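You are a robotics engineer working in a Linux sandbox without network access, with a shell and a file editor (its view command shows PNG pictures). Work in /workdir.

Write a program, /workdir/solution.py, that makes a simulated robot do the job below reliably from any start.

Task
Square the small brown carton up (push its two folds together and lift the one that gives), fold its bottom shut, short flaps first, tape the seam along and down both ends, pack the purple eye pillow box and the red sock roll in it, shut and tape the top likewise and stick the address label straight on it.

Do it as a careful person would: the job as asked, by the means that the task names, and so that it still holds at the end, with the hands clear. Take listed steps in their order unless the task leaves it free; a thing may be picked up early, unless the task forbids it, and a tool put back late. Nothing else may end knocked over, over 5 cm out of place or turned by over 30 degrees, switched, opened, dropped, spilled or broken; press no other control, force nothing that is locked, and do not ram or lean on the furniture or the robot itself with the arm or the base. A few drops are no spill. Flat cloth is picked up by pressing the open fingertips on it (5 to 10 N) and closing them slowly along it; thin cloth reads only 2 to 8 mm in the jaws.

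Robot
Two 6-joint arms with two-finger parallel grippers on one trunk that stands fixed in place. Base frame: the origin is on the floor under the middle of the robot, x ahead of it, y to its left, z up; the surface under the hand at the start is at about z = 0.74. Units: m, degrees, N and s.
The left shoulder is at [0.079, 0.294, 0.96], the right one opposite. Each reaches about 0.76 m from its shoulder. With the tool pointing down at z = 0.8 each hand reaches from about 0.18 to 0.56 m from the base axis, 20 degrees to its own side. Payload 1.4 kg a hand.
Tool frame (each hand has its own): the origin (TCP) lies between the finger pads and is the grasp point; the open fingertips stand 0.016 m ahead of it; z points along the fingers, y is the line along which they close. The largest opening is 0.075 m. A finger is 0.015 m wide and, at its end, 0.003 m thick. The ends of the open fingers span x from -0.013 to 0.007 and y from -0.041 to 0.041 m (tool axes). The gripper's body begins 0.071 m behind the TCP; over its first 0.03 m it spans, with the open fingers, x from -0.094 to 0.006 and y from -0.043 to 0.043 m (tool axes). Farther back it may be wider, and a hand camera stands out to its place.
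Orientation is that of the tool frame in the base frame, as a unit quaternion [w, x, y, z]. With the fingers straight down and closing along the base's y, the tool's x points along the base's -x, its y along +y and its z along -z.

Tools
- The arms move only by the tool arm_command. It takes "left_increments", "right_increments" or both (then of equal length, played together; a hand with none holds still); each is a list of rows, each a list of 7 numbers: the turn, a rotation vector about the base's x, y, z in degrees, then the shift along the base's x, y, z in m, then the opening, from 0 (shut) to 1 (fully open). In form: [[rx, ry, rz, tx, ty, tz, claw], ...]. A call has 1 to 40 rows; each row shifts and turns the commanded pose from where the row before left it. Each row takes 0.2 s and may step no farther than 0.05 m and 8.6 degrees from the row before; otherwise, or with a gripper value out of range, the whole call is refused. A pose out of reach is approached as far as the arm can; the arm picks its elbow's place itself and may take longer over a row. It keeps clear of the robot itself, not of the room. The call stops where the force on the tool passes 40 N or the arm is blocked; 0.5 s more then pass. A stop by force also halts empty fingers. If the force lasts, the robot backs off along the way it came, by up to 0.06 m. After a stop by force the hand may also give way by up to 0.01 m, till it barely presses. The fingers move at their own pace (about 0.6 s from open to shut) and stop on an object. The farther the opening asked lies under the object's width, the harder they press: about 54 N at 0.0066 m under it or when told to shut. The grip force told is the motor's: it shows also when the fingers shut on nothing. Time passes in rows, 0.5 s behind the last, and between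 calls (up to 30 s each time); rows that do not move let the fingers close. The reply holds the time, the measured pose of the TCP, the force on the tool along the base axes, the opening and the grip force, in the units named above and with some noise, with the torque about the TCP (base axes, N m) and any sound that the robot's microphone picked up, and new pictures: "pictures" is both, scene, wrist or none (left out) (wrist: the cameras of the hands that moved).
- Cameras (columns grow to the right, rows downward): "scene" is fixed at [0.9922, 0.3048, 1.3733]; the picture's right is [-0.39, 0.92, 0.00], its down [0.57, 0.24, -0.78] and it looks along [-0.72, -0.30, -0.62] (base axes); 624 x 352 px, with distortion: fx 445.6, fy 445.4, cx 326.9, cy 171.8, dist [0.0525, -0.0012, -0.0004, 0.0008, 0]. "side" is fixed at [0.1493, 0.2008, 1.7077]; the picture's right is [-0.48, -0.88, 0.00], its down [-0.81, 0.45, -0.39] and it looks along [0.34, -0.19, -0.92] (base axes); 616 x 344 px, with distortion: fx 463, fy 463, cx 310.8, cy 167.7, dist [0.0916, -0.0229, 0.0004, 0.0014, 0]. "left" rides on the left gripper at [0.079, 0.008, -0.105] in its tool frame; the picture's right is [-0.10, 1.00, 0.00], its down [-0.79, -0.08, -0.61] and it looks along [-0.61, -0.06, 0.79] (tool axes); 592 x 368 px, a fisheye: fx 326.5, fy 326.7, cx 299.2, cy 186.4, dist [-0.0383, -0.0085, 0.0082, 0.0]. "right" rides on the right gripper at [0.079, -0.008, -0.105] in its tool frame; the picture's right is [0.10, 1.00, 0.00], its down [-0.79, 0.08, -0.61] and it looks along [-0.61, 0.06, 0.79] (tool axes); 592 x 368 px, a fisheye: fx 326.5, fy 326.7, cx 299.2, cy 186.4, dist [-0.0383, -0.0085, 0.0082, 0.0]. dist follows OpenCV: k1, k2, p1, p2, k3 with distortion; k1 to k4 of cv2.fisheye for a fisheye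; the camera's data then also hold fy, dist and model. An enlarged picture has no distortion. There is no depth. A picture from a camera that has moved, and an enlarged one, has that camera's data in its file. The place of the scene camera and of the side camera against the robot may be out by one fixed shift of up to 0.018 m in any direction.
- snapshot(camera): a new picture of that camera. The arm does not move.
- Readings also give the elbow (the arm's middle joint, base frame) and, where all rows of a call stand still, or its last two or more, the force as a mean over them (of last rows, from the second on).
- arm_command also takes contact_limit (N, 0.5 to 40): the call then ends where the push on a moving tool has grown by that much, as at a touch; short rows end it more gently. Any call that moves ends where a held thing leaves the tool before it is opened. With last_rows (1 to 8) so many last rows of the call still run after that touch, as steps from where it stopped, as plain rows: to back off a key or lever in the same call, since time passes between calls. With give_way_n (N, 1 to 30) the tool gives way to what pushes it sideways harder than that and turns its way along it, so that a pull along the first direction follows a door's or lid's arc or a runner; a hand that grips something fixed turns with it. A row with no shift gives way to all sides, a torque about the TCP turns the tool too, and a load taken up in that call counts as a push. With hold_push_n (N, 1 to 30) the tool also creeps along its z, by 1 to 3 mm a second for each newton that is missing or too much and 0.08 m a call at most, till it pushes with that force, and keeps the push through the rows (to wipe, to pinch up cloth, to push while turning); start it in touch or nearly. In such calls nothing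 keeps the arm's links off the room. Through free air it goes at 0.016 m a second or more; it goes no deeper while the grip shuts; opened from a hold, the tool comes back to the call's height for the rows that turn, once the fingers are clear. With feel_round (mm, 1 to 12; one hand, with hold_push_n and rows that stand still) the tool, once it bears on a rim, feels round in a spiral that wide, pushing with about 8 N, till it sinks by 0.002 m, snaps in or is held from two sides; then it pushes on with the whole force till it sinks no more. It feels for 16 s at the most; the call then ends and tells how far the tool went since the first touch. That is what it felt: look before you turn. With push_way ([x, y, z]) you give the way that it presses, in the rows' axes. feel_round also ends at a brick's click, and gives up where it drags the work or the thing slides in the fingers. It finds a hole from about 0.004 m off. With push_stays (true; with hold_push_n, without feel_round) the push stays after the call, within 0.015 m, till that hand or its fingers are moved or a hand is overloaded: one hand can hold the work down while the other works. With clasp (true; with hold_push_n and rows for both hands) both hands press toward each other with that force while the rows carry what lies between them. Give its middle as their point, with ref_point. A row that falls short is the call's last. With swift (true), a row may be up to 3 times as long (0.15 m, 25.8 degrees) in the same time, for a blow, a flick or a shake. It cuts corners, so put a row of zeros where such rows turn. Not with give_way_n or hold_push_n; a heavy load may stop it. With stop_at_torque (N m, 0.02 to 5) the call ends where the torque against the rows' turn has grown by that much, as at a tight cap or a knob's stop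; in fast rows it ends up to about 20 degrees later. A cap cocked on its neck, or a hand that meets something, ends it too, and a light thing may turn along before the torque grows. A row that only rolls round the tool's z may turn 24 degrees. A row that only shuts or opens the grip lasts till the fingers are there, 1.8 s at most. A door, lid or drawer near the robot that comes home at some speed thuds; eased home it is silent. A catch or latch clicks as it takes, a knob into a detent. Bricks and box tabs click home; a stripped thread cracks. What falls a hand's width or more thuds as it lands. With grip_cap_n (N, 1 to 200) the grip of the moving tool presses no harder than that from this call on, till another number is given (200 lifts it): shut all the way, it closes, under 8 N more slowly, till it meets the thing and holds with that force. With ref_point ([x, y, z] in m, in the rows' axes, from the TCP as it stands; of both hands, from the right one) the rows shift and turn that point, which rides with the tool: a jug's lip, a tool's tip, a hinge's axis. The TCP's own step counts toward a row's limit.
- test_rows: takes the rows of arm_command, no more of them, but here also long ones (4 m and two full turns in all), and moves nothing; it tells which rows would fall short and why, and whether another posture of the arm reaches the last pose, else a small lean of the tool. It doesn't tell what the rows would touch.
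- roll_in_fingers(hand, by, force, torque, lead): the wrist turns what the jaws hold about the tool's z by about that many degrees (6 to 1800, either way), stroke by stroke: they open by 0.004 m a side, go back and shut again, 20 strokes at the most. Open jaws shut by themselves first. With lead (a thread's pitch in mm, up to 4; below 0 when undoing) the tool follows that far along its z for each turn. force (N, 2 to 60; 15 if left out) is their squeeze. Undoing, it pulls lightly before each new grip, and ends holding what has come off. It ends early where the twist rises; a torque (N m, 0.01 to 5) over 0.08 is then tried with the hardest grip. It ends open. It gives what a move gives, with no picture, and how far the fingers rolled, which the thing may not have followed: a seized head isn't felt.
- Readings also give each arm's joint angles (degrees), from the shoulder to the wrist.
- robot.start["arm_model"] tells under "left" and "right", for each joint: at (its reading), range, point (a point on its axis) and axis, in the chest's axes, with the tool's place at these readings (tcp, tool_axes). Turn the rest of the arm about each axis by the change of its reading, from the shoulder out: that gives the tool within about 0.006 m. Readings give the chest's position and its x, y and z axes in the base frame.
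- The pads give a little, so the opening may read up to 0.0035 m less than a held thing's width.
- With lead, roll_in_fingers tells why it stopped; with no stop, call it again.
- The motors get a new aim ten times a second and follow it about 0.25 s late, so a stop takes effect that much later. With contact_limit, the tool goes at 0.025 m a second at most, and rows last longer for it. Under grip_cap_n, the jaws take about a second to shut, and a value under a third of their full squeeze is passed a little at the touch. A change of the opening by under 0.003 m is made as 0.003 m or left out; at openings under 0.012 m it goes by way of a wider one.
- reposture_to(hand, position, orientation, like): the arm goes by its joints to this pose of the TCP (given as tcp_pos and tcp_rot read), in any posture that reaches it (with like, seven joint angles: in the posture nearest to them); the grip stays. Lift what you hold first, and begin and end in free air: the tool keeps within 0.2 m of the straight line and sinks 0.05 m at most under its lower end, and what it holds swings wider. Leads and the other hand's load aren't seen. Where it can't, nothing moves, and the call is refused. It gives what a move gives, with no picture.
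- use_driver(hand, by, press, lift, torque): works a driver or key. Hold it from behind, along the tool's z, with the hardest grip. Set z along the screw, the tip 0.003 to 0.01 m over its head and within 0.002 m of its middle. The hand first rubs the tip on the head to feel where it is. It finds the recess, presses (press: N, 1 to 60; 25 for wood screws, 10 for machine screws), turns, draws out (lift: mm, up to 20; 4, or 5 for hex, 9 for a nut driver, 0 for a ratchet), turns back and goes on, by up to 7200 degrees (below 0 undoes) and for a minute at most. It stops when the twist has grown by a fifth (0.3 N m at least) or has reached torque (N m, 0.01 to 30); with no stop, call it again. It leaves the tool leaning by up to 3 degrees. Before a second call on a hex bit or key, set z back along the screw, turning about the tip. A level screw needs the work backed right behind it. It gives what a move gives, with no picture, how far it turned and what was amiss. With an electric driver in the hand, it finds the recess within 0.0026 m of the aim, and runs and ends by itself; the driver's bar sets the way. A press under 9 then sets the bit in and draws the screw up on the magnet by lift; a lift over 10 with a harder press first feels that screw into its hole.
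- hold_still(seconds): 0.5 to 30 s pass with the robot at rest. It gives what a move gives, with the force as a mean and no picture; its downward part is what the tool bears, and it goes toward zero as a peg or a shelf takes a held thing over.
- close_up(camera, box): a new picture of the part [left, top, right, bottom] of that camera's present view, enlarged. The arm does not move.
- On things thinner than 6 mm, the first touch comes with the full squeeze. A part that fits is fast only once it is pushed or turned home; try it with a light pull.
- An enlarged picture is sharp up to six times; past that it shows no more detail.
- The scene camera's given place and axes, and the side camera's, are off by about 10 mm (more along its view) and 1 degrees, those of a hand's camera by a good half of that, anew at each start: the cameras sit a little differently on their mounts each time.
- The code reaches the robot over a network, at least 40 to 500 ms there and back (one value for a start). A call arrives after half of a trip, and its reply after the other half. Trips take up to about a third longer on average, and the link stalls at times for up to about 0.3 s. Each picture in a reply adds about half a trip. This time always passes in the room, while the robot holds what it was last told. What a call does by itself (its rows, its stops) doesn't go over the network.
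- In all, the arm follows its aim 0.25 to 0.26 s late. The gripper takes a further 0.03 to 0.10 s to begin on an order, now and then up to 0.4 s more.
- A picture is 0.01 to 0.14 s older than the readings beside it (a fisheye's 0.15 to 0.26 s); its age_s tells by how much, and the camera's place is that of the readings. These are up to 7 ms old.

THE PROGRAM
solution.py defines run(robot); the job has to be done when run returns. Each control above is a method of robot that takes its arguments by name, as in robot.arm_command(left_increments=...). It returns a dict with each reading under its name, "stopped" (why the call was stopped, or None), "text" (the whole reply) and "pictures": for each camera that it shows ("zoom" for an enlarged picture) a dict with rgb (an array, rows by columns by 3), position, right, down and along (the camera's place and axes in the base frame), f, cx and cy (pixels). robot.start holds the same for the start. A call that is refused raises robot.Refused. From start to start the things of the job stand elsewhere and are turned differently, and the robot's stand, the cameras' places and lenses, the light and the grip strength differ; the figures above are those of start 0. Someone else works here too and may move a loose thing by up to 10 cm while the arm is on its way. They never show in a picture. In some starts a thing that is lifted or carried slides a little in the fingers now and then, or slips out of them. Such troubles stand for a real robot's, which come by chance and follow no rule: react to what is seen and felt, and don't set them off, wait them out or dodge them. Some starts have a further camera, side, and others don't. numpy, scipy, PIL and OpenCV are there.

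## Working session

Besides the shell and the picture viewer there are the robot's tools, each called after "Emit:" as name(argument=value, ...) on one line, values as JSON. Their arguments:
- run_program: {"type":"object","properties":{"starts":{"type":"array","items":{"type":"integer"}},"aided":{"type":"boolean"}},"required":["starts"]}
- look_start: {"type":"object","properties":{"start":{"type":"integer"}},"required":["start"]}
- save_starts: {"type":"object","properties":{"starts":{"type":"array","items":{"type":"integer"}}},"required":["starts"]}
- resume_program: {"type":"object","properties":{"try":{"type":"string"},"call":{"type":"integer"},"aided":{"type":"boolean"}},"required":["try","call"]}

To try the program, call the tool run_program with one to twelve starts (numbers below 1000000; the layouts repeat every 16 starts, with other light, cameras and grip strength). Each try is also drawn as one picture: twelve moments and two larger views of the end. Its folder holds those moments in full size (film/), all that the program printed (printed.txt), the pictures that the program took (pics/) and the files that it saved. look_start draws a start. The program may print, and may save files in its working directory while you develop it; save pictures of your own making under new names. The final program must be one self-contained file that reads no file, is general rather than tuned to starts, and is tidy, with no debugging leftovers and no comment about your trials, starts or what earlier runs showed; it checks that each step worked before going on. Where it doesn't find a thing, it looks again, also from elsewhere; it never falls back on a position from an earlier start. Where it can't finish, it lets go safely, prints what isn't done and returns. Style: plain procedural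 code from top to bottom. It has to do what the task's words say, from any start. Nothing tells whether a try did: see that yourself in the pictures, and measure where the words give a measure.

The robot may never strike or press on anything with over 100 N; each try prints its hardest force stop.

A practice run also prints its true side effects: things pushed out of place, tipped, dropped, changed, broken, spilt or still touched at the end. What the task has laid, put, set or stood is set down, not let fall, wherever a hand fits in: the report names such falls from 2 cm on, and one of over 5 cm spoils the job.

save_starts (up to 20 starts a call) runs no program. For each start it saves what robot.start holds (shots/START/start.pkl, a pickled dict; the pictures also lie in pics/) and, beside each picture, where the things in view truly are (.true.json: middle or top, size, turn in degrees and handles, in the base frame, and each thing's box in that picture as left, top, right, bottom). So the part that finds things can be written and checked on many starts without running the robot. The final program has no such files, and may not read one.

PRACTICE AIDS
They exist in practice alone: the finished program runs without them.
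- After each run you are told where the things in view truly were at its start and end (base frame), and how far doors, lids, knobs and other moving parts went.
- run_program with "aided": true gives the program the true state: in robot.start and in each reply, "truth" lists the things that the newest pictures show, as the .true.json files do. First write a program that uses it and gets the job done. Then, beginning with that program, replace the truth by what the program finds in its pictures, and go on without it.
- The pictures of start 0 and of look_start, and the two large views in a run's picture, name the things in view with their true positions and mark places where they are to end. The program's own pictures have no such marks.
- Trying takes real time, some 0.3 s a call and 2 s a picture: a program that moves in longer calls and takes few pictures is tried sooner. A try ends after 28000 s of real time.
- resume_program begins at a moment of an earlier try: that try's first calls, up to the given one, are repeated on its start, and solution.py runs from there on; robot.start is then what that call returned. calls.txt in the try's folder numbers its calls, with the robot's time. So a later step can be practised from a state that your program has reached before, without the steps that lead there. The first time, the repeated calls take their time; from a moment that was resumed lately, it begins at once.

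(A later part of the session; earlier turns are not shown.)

View /tmp/m219.png

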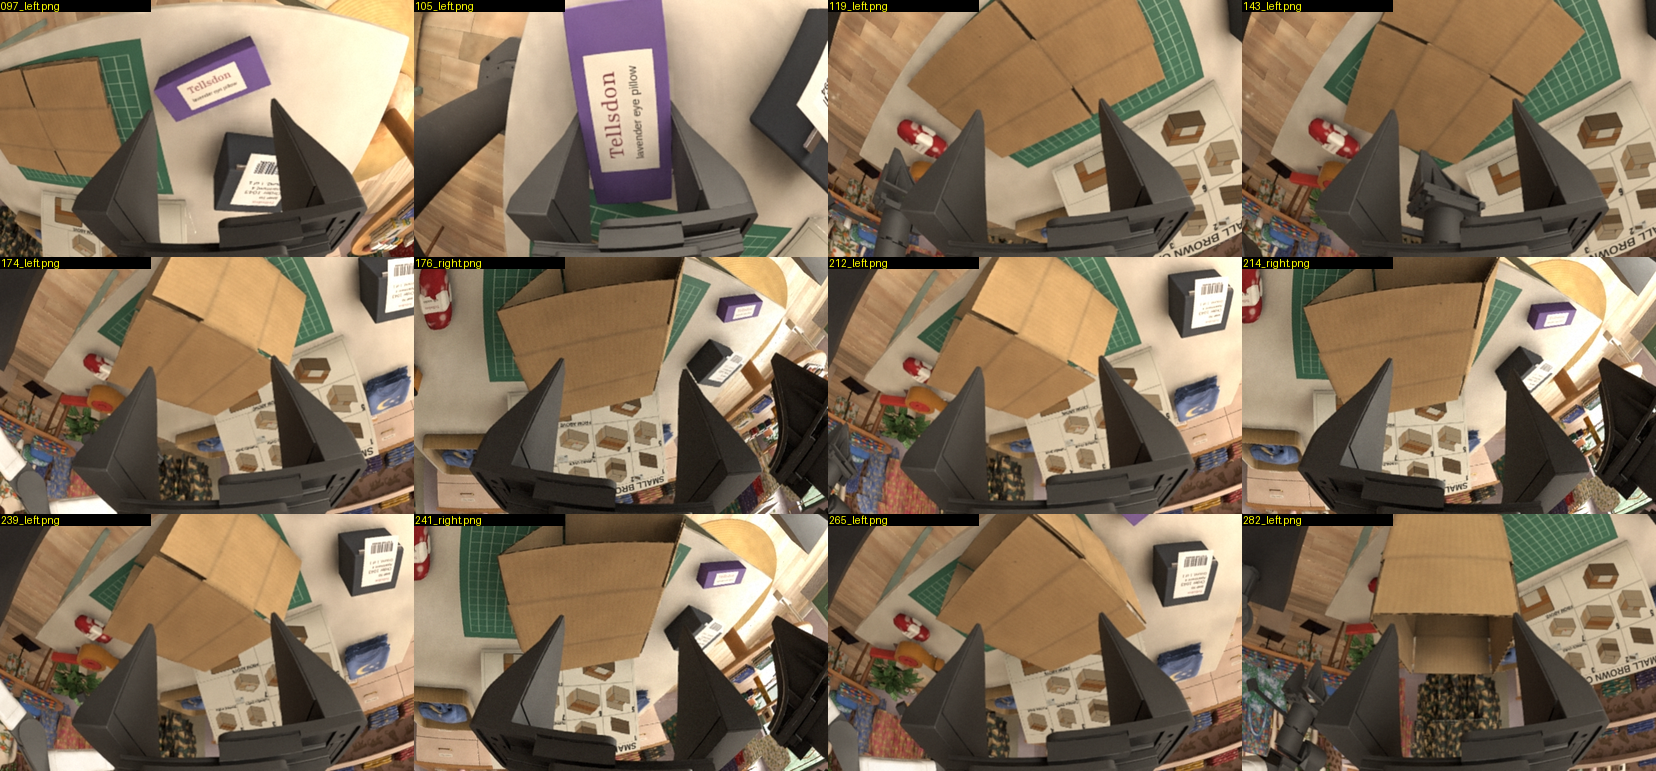

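```bash
cd /workdir && sed -n 1,93p dev/f_carton.py; grep -n "def \|square_up" dev/i_job.py | head -50
```

```text
# ---------------------------------------------------------------- handling the carton

def note_carton(T=None, skew=None, flaps=None):
    carton = S.setdefault("carton", {})
    carton.update({k: v for k, v in dict(T=T, skew=skew, flaps=flaps).items() if v is not None})
    S["things"]["carton"] = carton_slabs(carton["T"], carton["skew"], carton["flaps"])


def stands():
    return abs(S["carton"]["T"][2, 2]) > 0.5


def tip(hand):
    return apply(tool(hand), TIP)


def wall_way(T, hand, lean):
    """For a hand at its side of the lying carton: its poses with the fingertip on a circle round the lower fold there."""
    s, across, ahead = SIGN[hand], T[:3, 0], T[:3, 2]
    hinge = apply(T, (s * LENGTH / 2, 0, -0.005)) * (1, 1, 0) + (TABLE + 0.002) * EZ
    points = [(0, 0.166, 0.01), (45, 0.138), (90, 0.138), (135, 0.138)] if lean == 1 else [(0, 0.012, 0.01)]
    ways = []
    for forward in (0, 0.15, 0.3, 0.45, 0.6, 0.8):
        def way(angle, radius, rise=0.0, R=aim(-s * across * lean - EZ + ahead * forward, -ahead)):
            return at_tip(R, hinge + radius * (s * across * math.cos(math.radians(angle)) + EZ * math.sin(math.radians(angle))) + rise * EZ)
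        ways.append((min(0.7, ease(hand, [way(*p) for p in points], ("carton", "table", "arm", "box", "sock", "gun"))) - forward / 10, way))
    return max(ways, key=lambda w: w[0])


def bend_walls(most, rest):
    """Pushes the carton's two outer folds together and lifts the one that gives, till the short walls lean over by most.

    One hand stands on the table behind the lower fold; the other has the upper fold between its fingertips.
    """
    T, skew = S["carton"]["T"], S["carton"]["skew"]
    hand, angle = ("right", skew) if skew < 90 else ("left", 180 - skew)
    stop, inward, flat = OTHER[hand], -SIGN[hand] * T[:3, 0], skew < 10
    way = wall_way(T, hand, 1)[1]
    aims = {stop: wall_way(T, stop, 0.7)[1](0, 0.011, 0.01), hand: way(0, 0.164, 0.012) if flat else backed(way(angle, 0.151), 0.022)}
    travel(stop, raised(stop, shifted(aims[stop], 0.015 * inward), 0.08), 0.0)
    travel(hand, raised(hand, shifted(aims[hand], -0.015 * inward), 0.05), 0.09 if flat else 0.25)
    move(aims)
    settle(aims)
    push(stop, -5 * EZ)
    push(hand, -2 * EZ * flat)
    move({stop: shifted(aims[stop], -0.013 * EZ), hand: shifted(aims[hand], -0.013 * EZ) if flat else way(angle, 0.146)}, step=0.005)
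    aims = {h: shifted(A, (tool(h) - A)[2, 3] * EZ) for h, A in aims.items()}

    def squeeze(force, target, step):
        push(stop, -5 * EZ - force * inward)
        push(hand, force * inward)
        move({stop: aims[stop], hand: target}, step=step, wait=1)

    if flat:
        for far, rise, force in ((0, 0.001, 0), (0.025, 0.001, 0), (0.028, 0.002, 5), (0.03, 0.02, 9), (0.035, 0.045, 12), (0.045, 0.06, 14)):
            squeeze(force, shifted(aims[hand], far * inward + rise * EZ), 0.005)
    else:
        squeeze(3, shifted(way(angle, 0.146), 0.012 * inward), 0.005)
    T = shifted(T, inward * ((tip(stop) - T[:3, 3]) @ inward - LENGTH / 2 - 0.003))
    note_carton(T, 70 if flat else 90)
    way = wall_way(T, hand, 1)[1]
    for a in np.linspace(45 if flat else angle + 8, 98, 5):
        squeeze(np.interp(a, (30, 60, 100), (12, 6, 2)), way(a, 0.138), 0.008)
    push(stop)
    push(hand, -2.5 * EZ * (not flat))
    move({stop: [raised(stop, shifted(aims[stop], out * inward), up) for out, up in ((0.01, 0.04), (0.09, 0.17))], hand: S["goal"][hand]})
    move({hand: [way(a, 0.138) for a in np.linspace(98, most, round((most - 98) / 6) + 2)]}, step=0.01, wait=36)
    folds(most)  # dev
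    move({hand: [way(a, 0.14) for a in np.linspace(most, rest, 8)]}, step=0.012)
    push(hand)
    move({hand: [way(rest - a, 0.152, 0.008) for a in (4, 14, 24)]}, step=0.012)
    move({hand: raised(hand, shifted(S["goal"][hand], -0.04 * inward), 0.03)})


def square_up():
    """Opens the flat carton, and bends its walls on, or back, till they rest square; notes how far the card springs back."""
    most, spring = 104, 42
    for k in range(7):
        onward = S["carton"]["skew"] < 90
        bend_walls(most, most - spring)
        see_carton()
        skew = S["carton"]["skew"]
        if skew > 10:
            spring = most - (skew if onward else 180 - skew)
            S["spring"] = max(S.get("spring", 0), spring)
            most = float(np.clip(90 + spring, 100, 138))
        if 87 - k / 2 < skew < 98:
            return
    raise Trouble("the carton does not stay square")


5:def plan_bench():
29:def room_needed():
43:def clear_bench(least=0.25):
52:def prepare():
59:def open_carton():
66:            square_up()
70:def put_gun_back():
72:    def free():
89:def withdraw():
94:def let_go():
126:def attempt(step, tries):
139:def run(robot):
```

```bash
cd /workdir && cmp solution.py final_134.py && printf 'def run(robot):\n    print(robot.start.get("stopped"))\n    print(robot.start.get("text", "")[:900])\n' > solution.py && cat solution.py
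```

```text
def run(robot):
    print(robot.start.get("stopped"))
    print(robot.start.get("text", "")[:900])
```

Emit:
resume_program(try="135_start219", call=174)

```text
start 219: the program ran to its end; ended at 290 s after 0 calls; force stops 1, the hardest at 40 N; side effects: none; picture: runs/136_start219/film.png
truly, at the start (base frame, m): small brown carton middle [0.469, 0.031, 0.742], turned -94.0 degrees; purple eye pillow box middle [0.387, 0.293, 0.758], turned 25.0 degrees; small brown carton inside top [0.425, 0.034, 0.818], turned -94.0 degrees; red sock roll middle [0.403, -0.262, 0.76], turned -85.0 degrees; address label middle [0.517, 0.366, 0.815], turned -100.0 degrees; small brown carton back bottom flap middle [0.369, -0.112, 0.751], turned to 0.0 degrees (shut 90.0, open 0.0); small brown carton back wall middle [0.458, -0.118, 0.751], turned to 178.0 degrees (shut 90.0, open 0.0); small brown carton front bottom flap middle [0.38, 0.038, 0.742], turned to 0.0 degrees (shut 90.0, open 0.0); small brown carton left bottom flap middle [0.387, 0.072, 0.748], turned to 0.0 degrees (shut 90.0, open 0.0); small brown carton left wall middle [0.472, 0.066, 0.748], turned to 2.0 degrees (shut 90.0, open 0.0); small brown carton back top flap middle [0.546, -0.125, 0.751], turned to 0.0 degrees (shut 90.0, open 0.0); label feeder middle [0.543, 0.361, 0.777], turned -100.0 degrees; small brown carton right top flap middle [0.54, -0.16, 0.744], turned to -0.0 degrees (shut 90.0, open 0.0); small brown carton front top flap middle [0.558, 0.024, 0.742], turned to 0.0 degrees (shut 90.0, open 0.0); small brown carton left top flap middle [0.556, 0.06, 0.748], turned to 0.0 degrees (shut 90.0, open 0.0)
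truly, at the end (base frame, m): small brown carton middle [0.437, 0.045, 0.742], turned -71.0 degrees; purple eye pillow box middle [0.358, 0.325, 0.758], turned 25.0 degrees; small brown carton inside top [0.395, 0.031, 0.818], turned -71.0 degrees; red sock roll middle [0.417, -0.316, 0.76], turned -87.0 degrees; address label middle [0.517, 0.366, 0.815], turned -100.0 degrees; small brown carton left wall middle [0.415, 0.11, 0.806], turned to 54.8 degrees (shut 90.0, open 0.0); small brown carton back wall middle [0.465, -0.037, 0.868], turned to 125.2 degrees (shut 90.0, open 0.0); small brown carton left bottom flap middle [0.335, 0.082, 0.806], turned to -0.0 degrees (shut 90.0, open 0.0); small brown carton back bottom flap middle [0.381, -0.065, 0.868], turned to 0.0 degrees (shut 90.0, open 0.0); small brown carton left top flap middle [0.496, 0.136, 0.806], turned to 1.3 degrees (shut 90.0, open 0.0); small brown carton right wall middle [0.487, -0.102, 0.804], turned to 54.8 degrees (shut 90.0, open 0.0); small brown carton back top flap middle [0.549, -0.008, 0.868], turned to 0.0 degrees (shut 90.0, open 0.0); small brown carton right bottom flap middle [0.407, -0.129, 0.804], turned to -0.0 degrees (shut 90.0, open 0.0); small brown carton right top flap middle [0.568, -0.074, 0.804], turned to -0.0 degrees (shut 90.0, open 0.0); small brown carton front bottom flap middle [0.353, 0.016, 0.742], turned to 0.4 degrees (shut 90.0, open 0.0); small brown carton front top flap middle [0.522, 0.073, 0.742], turned to 0.0 degrees (shut 90.0, open 0.0)
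truly, parts that move: small brown carton back bottom flap turns from 90 (shut) to 0 (open) degrees: 0 at the start, 0 to 0 on the way, 0 at the end; small brown carton back wall turns from 90 (shut) to 0 (open) degrees: 178 at the start, 74.8 to 178 on the way, 125.2 at the end; small brown carton front bottom flap turns from 90 (shut) to 0 (open) degrees: 0 at the start, 0 to 0.4 on the way, 0.4 at the end; small brown carton left bottom flap turns from 90 (shut) to 0 (open) degrees: 0 at the start, 0 to 0 on the way, -0 at the end; small brown carton left wall turns from 90 (shut) to 0 (open) degrees: 2 at the start, 2 to 105.2 on the way, 54.8 at the end; small brown carton back top flap turns from 90 (shut) to 0 (open) degrees: 0 at the start, 0 to 0 on the way, 0 at the end; small brown carton right top flap turns from 90 (shut) to 0 (open) degrees: -0 at the start, -0 to -0 on the way, -0 at the end; small brown carton front top flap turns from 90 (shut) to 0 (open) degrees: 0 at the start, 0 to 0 on the way, 0 at the end
None
time: 290.1
left_tcp_pos: [0.3804, 0.18, 0.9424]
left_tcp_rot: [0.04, -0.138, 0.95, -0.277]
left_wrist_force: [-0.8, -1.4, -2.7]
left_moment: [0.0, -0.02, -0.01]
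left_grip_width: 0.008
left_finger_force: 0.0
left_joint angles: [3.7, 12.7, 0.0, 105.5, 49.4, 59.7, 23.5]
left_elbow: [0.138, 0.2949, 1.218]
right_tcp_pos: [0.4844, -0.1458, 0.9934]
right_tcp_rot: [0.07, -0.127, 0.894, 0.424]
right_wrist_force: [5.1, -0.5, -1.4]
right_moment: [-0.06, -0.09, 0.02]
right_grip_width: 0.0272
right_finger_force: 0.0
right_joint angles: [4.0, 44.9, 0.0, 50.8, 77.7, 39.4, -9.0]
right_elbow: [0.266, -0.2861, 1.1471]
right joints allow a turn about the tool's z of: [130.0, -110.0]
chest position: [-0.0002, 0.0, 0.9602]
chest axes: [[1.0, 0.0, 0.0], [0.0, 1.0, 0.0], [0.0, 0.0, 1.0]]
stops so far: 1, the hardest at 40 N
```

```bash
cd /workdir && cp final_134.py solution.py && cmp solution.py runs/135_start219/solution.py && echo restored; cat $(ls -dt runs/*start219* | head -1)/printed.txt
```

```text
restored
None
time: 290.1
left_tcp_pos: [0.3804, 0.18, 0.9424]
left_tcp_rot: [0.04, -0.138, 0.95, -0.277]
left_wrist_force: [-0.8, -1.4, -2.7]
left_moment: [0.0, -0.02, -0.01]
left_grip_width: 0.008
left_finger_force: 0.0
left_joint angles: [3.7, 12.7, 0.0, 105.5, 49.4, 59.7, 23.5]
left_elbow: [0.138, 0.2949, 1.218]
right_tcp_pos: [0.4844, -0.1458, 0.9934]
right_tcp_rot: [0.07, -0.127, 0.894, 0.424]
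right_wrist_force: [5.1, -0.5, -1.4]
right_moment: [-0.06, -0.09, 0.02]
right_grip_width: 0.0272
right_finger_force: 0.0
right_joint angles: [4.0, 44.9, 0.0, 50.8, 77.7, 39.4, -9.0]
right_elbow: [0.266, -0.2861, 1.1471]
right joints allow a turn about the tool's z of: [130.0, -110.0]
chest position: [-0.0002, 0.0, 0.9602]
chest axes: [[1.0, 0.0, 0.0], [0.0, 1.0, 0.0], [0.0, 0.0, 1.0]]
stops so far: 1, the hardest at 40 N
```

```bash
cd /workdir && printf 'def run(robot):\n    print(robot.start.get("stopped"))\n    print(robot.start.get("text", "")[:1100])\n' > solution.py; grep -n "^def move" -A52 dev/b_move.py
```

```text
114:def move(paths, claw=None, step=0.02, wait=0, **options):
115-    """Leads the hands through their lists of poses together."""
116-    paths = {h: (list(p) if isinstance(p, list) else [p]) for h, p in paths.items()}
117-    for h, c in (claw or {}).items():
118-        S["claw"][h] = float(np.clip(c, 0, 1))
119-        paths.setdefault(h, [S["goal"][h]])
120-    S["looking"] -= set(paths)
121-    track = {h: [S["goal"][h]] for h in paths}
122-    for k in range(max(len(p) for p in paths.values())):
123-        legs = {h: (track[h][-1], p[min(k, len(p) - 1)]) for h, p in paths.items()}
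124-        gaps = [gap(*leg) for leg in legs.values()]
125-        n = max(1, math.ceil(max(max(d / step, a / min(7.5, 300 * step)) for d, a in gaps) - 1e-6))
126-        for h, leg in legs.items():
127-            track[h] += [between(*leg, (i + 1) / n) for i in range(n)]
128-    told = {}
129-    for h, poses in track.items():
130-        audit(h, poses)  # dev
131-        if joints(h, poses[-1])[1] < min(-2, joints(h, poses[0])[1] - 1):
132-            raise Trouble(f"the {h} arm does not reach")
133-        angles = np.array([q + strain(h, q) for q in (joints(h, T)[0] for T in poses)]) + S["lead"][h]
134-        fading = np.clip(1 - np.arange(len(poses)) / min(len(poses) - 1, 4), 0, 1)
135-        angles += fading[:, None] * (joints_for(h, S["told"][h])[0] - STICK * S["drag"][h] - angles[0])
136-        told[h] = [S["told"][h]]
137-        for last, q in zip(angles, angles[1:]):
138-            S["drag"][h] = np.clip(S["drag"][h] + (q - last) / 0.2, -1, 1)
139-            told[h].append(links(h, np.clip(q + STICK * S["drag"][h], LOW + 1, HIGH - 1))[-1])
140-    stopped = play(told, wait, options)
141-    if stopped:
142-        take_stock(SIGN)
143-        S["astray"] |= set(SIGN)
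144-        raise Trouble("a move was " + stopped[:100])
145-    S["goal"].update({h: poses[-1] for h, poses in track.items()})
146-    S["told"].update({h: poses[-1] for h, poses in told.items()})
147-
148-
149-def play(told, wait, options):
150-    """Sends the arms' aims as rows, going on past a row that falls a little short and where only the card slid off a finger.
151-
152-    Returns why it stopped, or None.
153-    """
154-    rows, legs = {h: [] for h in told}, []
155-    for k, ends in enumerate(zip(*(zip(poses, poses[1:]) for poses in told.values())), 1):
156-        n = math.ceil(max(max(d / 0.048, a / 8.4, 0.5) for d, a in (gap(A, B) for A, B in ends)))
157-        legs += [k] * n
158-        for h, (A, B) in zip(told, ends):
159-            rows[h] += [(np.r_[np.degrees(unrot(B[:3, :3] @ A[:3, :3].T)), B[:3, 3] - A[:3, 3]] / n).round(7).tolist() + [S["claw"][h]]] * n
160-    rows, legs = {h: r + [[0.0] * 6 + [S["claw"][h]]] * wait for h, r in rows.items()}, legs + legs[-1:] * wait
161-    k, missed = 0, 0.0
162-    while k < len(legs):
163-        S["reply"] = S["robot"].arm_command(**{h + "_increments": r[k:k + 40] for h, r in rows.items()}, **options)
164-        text, stopped = S["reply"]["text"], S["reply"]["stopped"]
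165-        S["heard"] += re.findall(r"rip|snap|thud", text.partition("heard")[2])
166-        if stopped and ("left the tool" not in stopped or any(S["held"][h] and h + " hand" in stopped for h in told)):
```

Emit:
resume_program(try="135_start219", call=159)

```text
start 219: the program ran to its end; ended at 271 s after 0 calls; force stops 1, the hardest at 40 N; side effects: mail carton right is still touched; mail carton left is still touched; picture: runs/137_start219/film.png
truly, at the start (base frame, m): small brown carton middle [0.469, 0.031, 0.742], turned -94.0 degrees; purple eye pillow box middle [0.387, 0.293, 0.758], turned 25.0 degrees; small brown carton inside top [0.425, 0.034, 0.818], turned -94.0 degrees; red sock roll middle [0.403, -0.262, 0.76], turned -85.0 degrees; address label middle [0.517, 0.366, 0.815], turned -100.0 degrees; small brown carton back bottom flap middle [0.369, -0.112, 0.751], turned to 0.0 degrees (shut 90.0, open 0.0); small brown carton back wall middle [0.458, -0.118, 0.751], turned to 178.0 degrees (shut 90.0, open 0.0); small brown carton front bottom flap middle [0.38, 0.038, 0.742], turned to 0.0 degrees (shut 90.0, open 0.0); small brown carton left bottom flap middle [0.387, 0.072, 0.748], turned to 0.0 degrees (shut 90.0, open 0.0); small brown carton left wall middle [0.472, 0.066, 0.748], turned to 2.0 degrees (shut 90.0, open 0.0); small brown carton back top flap middle [0.546, -0.125, 0.751], turned to 0.0 degrees (shut 90.0, open 0.0); label feeder middle [0.543, 0.361, 0.777], turned -100.0 degrees; small brown carton right top flap middle [0.54, -0.16, 0.744], turned to -0.0 degrees (shut 90.0, open 0.0); small brown carton front top flap middle [0.558, 0.024, 0.742], turned to 0.0 degrees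 (shut 90.0, open 0.0); small brown carton left top flap middle [0.556, 0.06, 0.748], turned to 0.0 degrees (shut 90.0, open 0.0)
truly, at the end (base frame, m): small brown carton middle [0.435, 0.053, 0.742], turned -71.0 degrees; purple eye pillow box middle [0.358, 0.325, 0.758], turned 25.0 degrees; small brown carton inside top [0.393, 0.039, 0.819], turned -71.0 degrees; red sock roll middle [0.417, -0.316, 0.76], turned -87.0 degrees; address label middle [0.517, 0.366, 0.815], turned -100.0 degrees; small brown carton left wall middle [0.409, 0.129, 0.813], turned to 65.1 degrees (shut 90.0, open 0.0); small brown carton right wall middle [0.482, -0.082, 0.811], turned to 65.1 degrees (shut 90.0, open 0.0); small brown carton left bottom flap middle [0.329, 0.102, 0.813], turned to -0.0 degrees (shut 90.0, open 0.0); small brown carton right bottom flap middle [0.401, -0.11, 0.811], turned to -0.0 degrees (shut 90.0, open 0.0); small brown carton back wall middle [0.456, -0.006, 0.882], turned to 114.9 degrees (shut 90.0, open 0.0); small brown carton left top flap middle [0.49, 0.156, 0.812], turned to 1.4 degrees (shut 90.0, open 0.0); small brown carton right top flap middle [0.562, -0.055, 0.811], turned to -0.0 degrees (shut 90.0, open 0.0); small brown carton back bottom flap middle [0.372, -0.035, 0.882], turned to 0.0 degrees (shut 90.0, open 0.0); small brown carton front bottom flap middle [0.351, 0.024, 0.742], turned to 0.4 degrees (shut 90.0, open 0.0); small brown carton back top flap middle [0.54, 0.022, 0.882], turned to 0.0 degrees (shut 90.0, open 0.0); small brown carton front top flap middle [0.519, 0.082, 0.742], turned to 0.0 degrees (shut 90.0, open 0.0)
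truly, parts that move: small brown carton back bottom flap turns from 90 (shut) to 0 (open) degrees: 0 at the start, 0 to 0 on the way, 0 at the end; small brown carton back wall turns from 90 (shut) to 0 (open) degrees: 178 at the start, 74.8 to 178 on the way, 114.9 at the end; small brown carton front bottom flap turns from 90 (shut) to 0 (open) degrees: 0 at the start, 0 to 0.4 on the way, 0.4 at the end; small brown carton left bottom flap turns from 90 (shut) to 0 (open) degrees: 0 at the start, 0 to 0 on the way, -0 at the end; small brown carton left wall turns from 90 (shut) to 0 (open) degrees: 2 at the start, 2 to 105.2 on the way, 65.1 at the end; small brown carton back top flap turns from 90 (shut) to 0 (open) degrees: 0 at the start, 0 to 0 on the way, 0 at the end; small brown carton right top flap turns from 90 (shut) to 0 (open) degrees: -0 at the start, -0 to -0 on the way, -0 at the end; small brown carton front top flap turns from 90 (shut) to 0 (open) degrees: 0 at the start, 0 to 0 on the way, 0 at the end
stopped in row 4 (right hand): the force on the tool passed its limit at 40 N (the readings are from after the stop); the commanded pose is now the measured one
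time: 271.3
left_tcp_pos: [0.3842, 0.1625, 0.7503]
left_tcp_rot: [0.045, -0.138, 0.95, -0.278]
left_wrist_force: [0.1, -0.3, -1.0]
left_moment: [0.03, 0.06, -0.01]
left_grip_width: 0.0
left_finger_force: 38.9
left_joint angles: [6.6, 37.3, 0.0, 122.0, 6.0, 60.4, 27.1]
left_elbow: [0.239, 0.2789, 1.17]
right_tcp_pos: [0.4853, -0.1188, 0.8916]
right_tcp_rot: [0.035, -0.111, 0.9, 0.42]
right_wrist_force: [-2.3, -0.4, 0.5]
right_moment: [0.08, 0.0, 0.02]
right_grip_width: 0.0192
right_finger_force: 0.0
right_joint angles: [7.4, 50.1, 0.0, 65.1, 58.9, 40.4, -3.9]
right_elbow: [0.281, -0.2711, 1.1291]
left joints allow a turn about the tool's z of: [150.0, -90.0]
right joints allow a turn about the tool's z of: [120.0, -110.0]
chest position: [-0.0002, 0.0, 0.9602]
chest axes: [[1.0, 0.0, 0.0], [0.0, 1.0, 0.0], [0.0, 0.0, 1.0]]
stops so far: 1, the hardest at 40 N
stopped in row 4 (right hand): the force on the tool passed its limit at 40 N (the readings are from after the stop); the commanded pose is now the measured one
```

```bash
cd /workdir && cp final_134.py solution.py && cmp solution.py runs/135_start219/solution.py && echo restored
```

```text
restored
```

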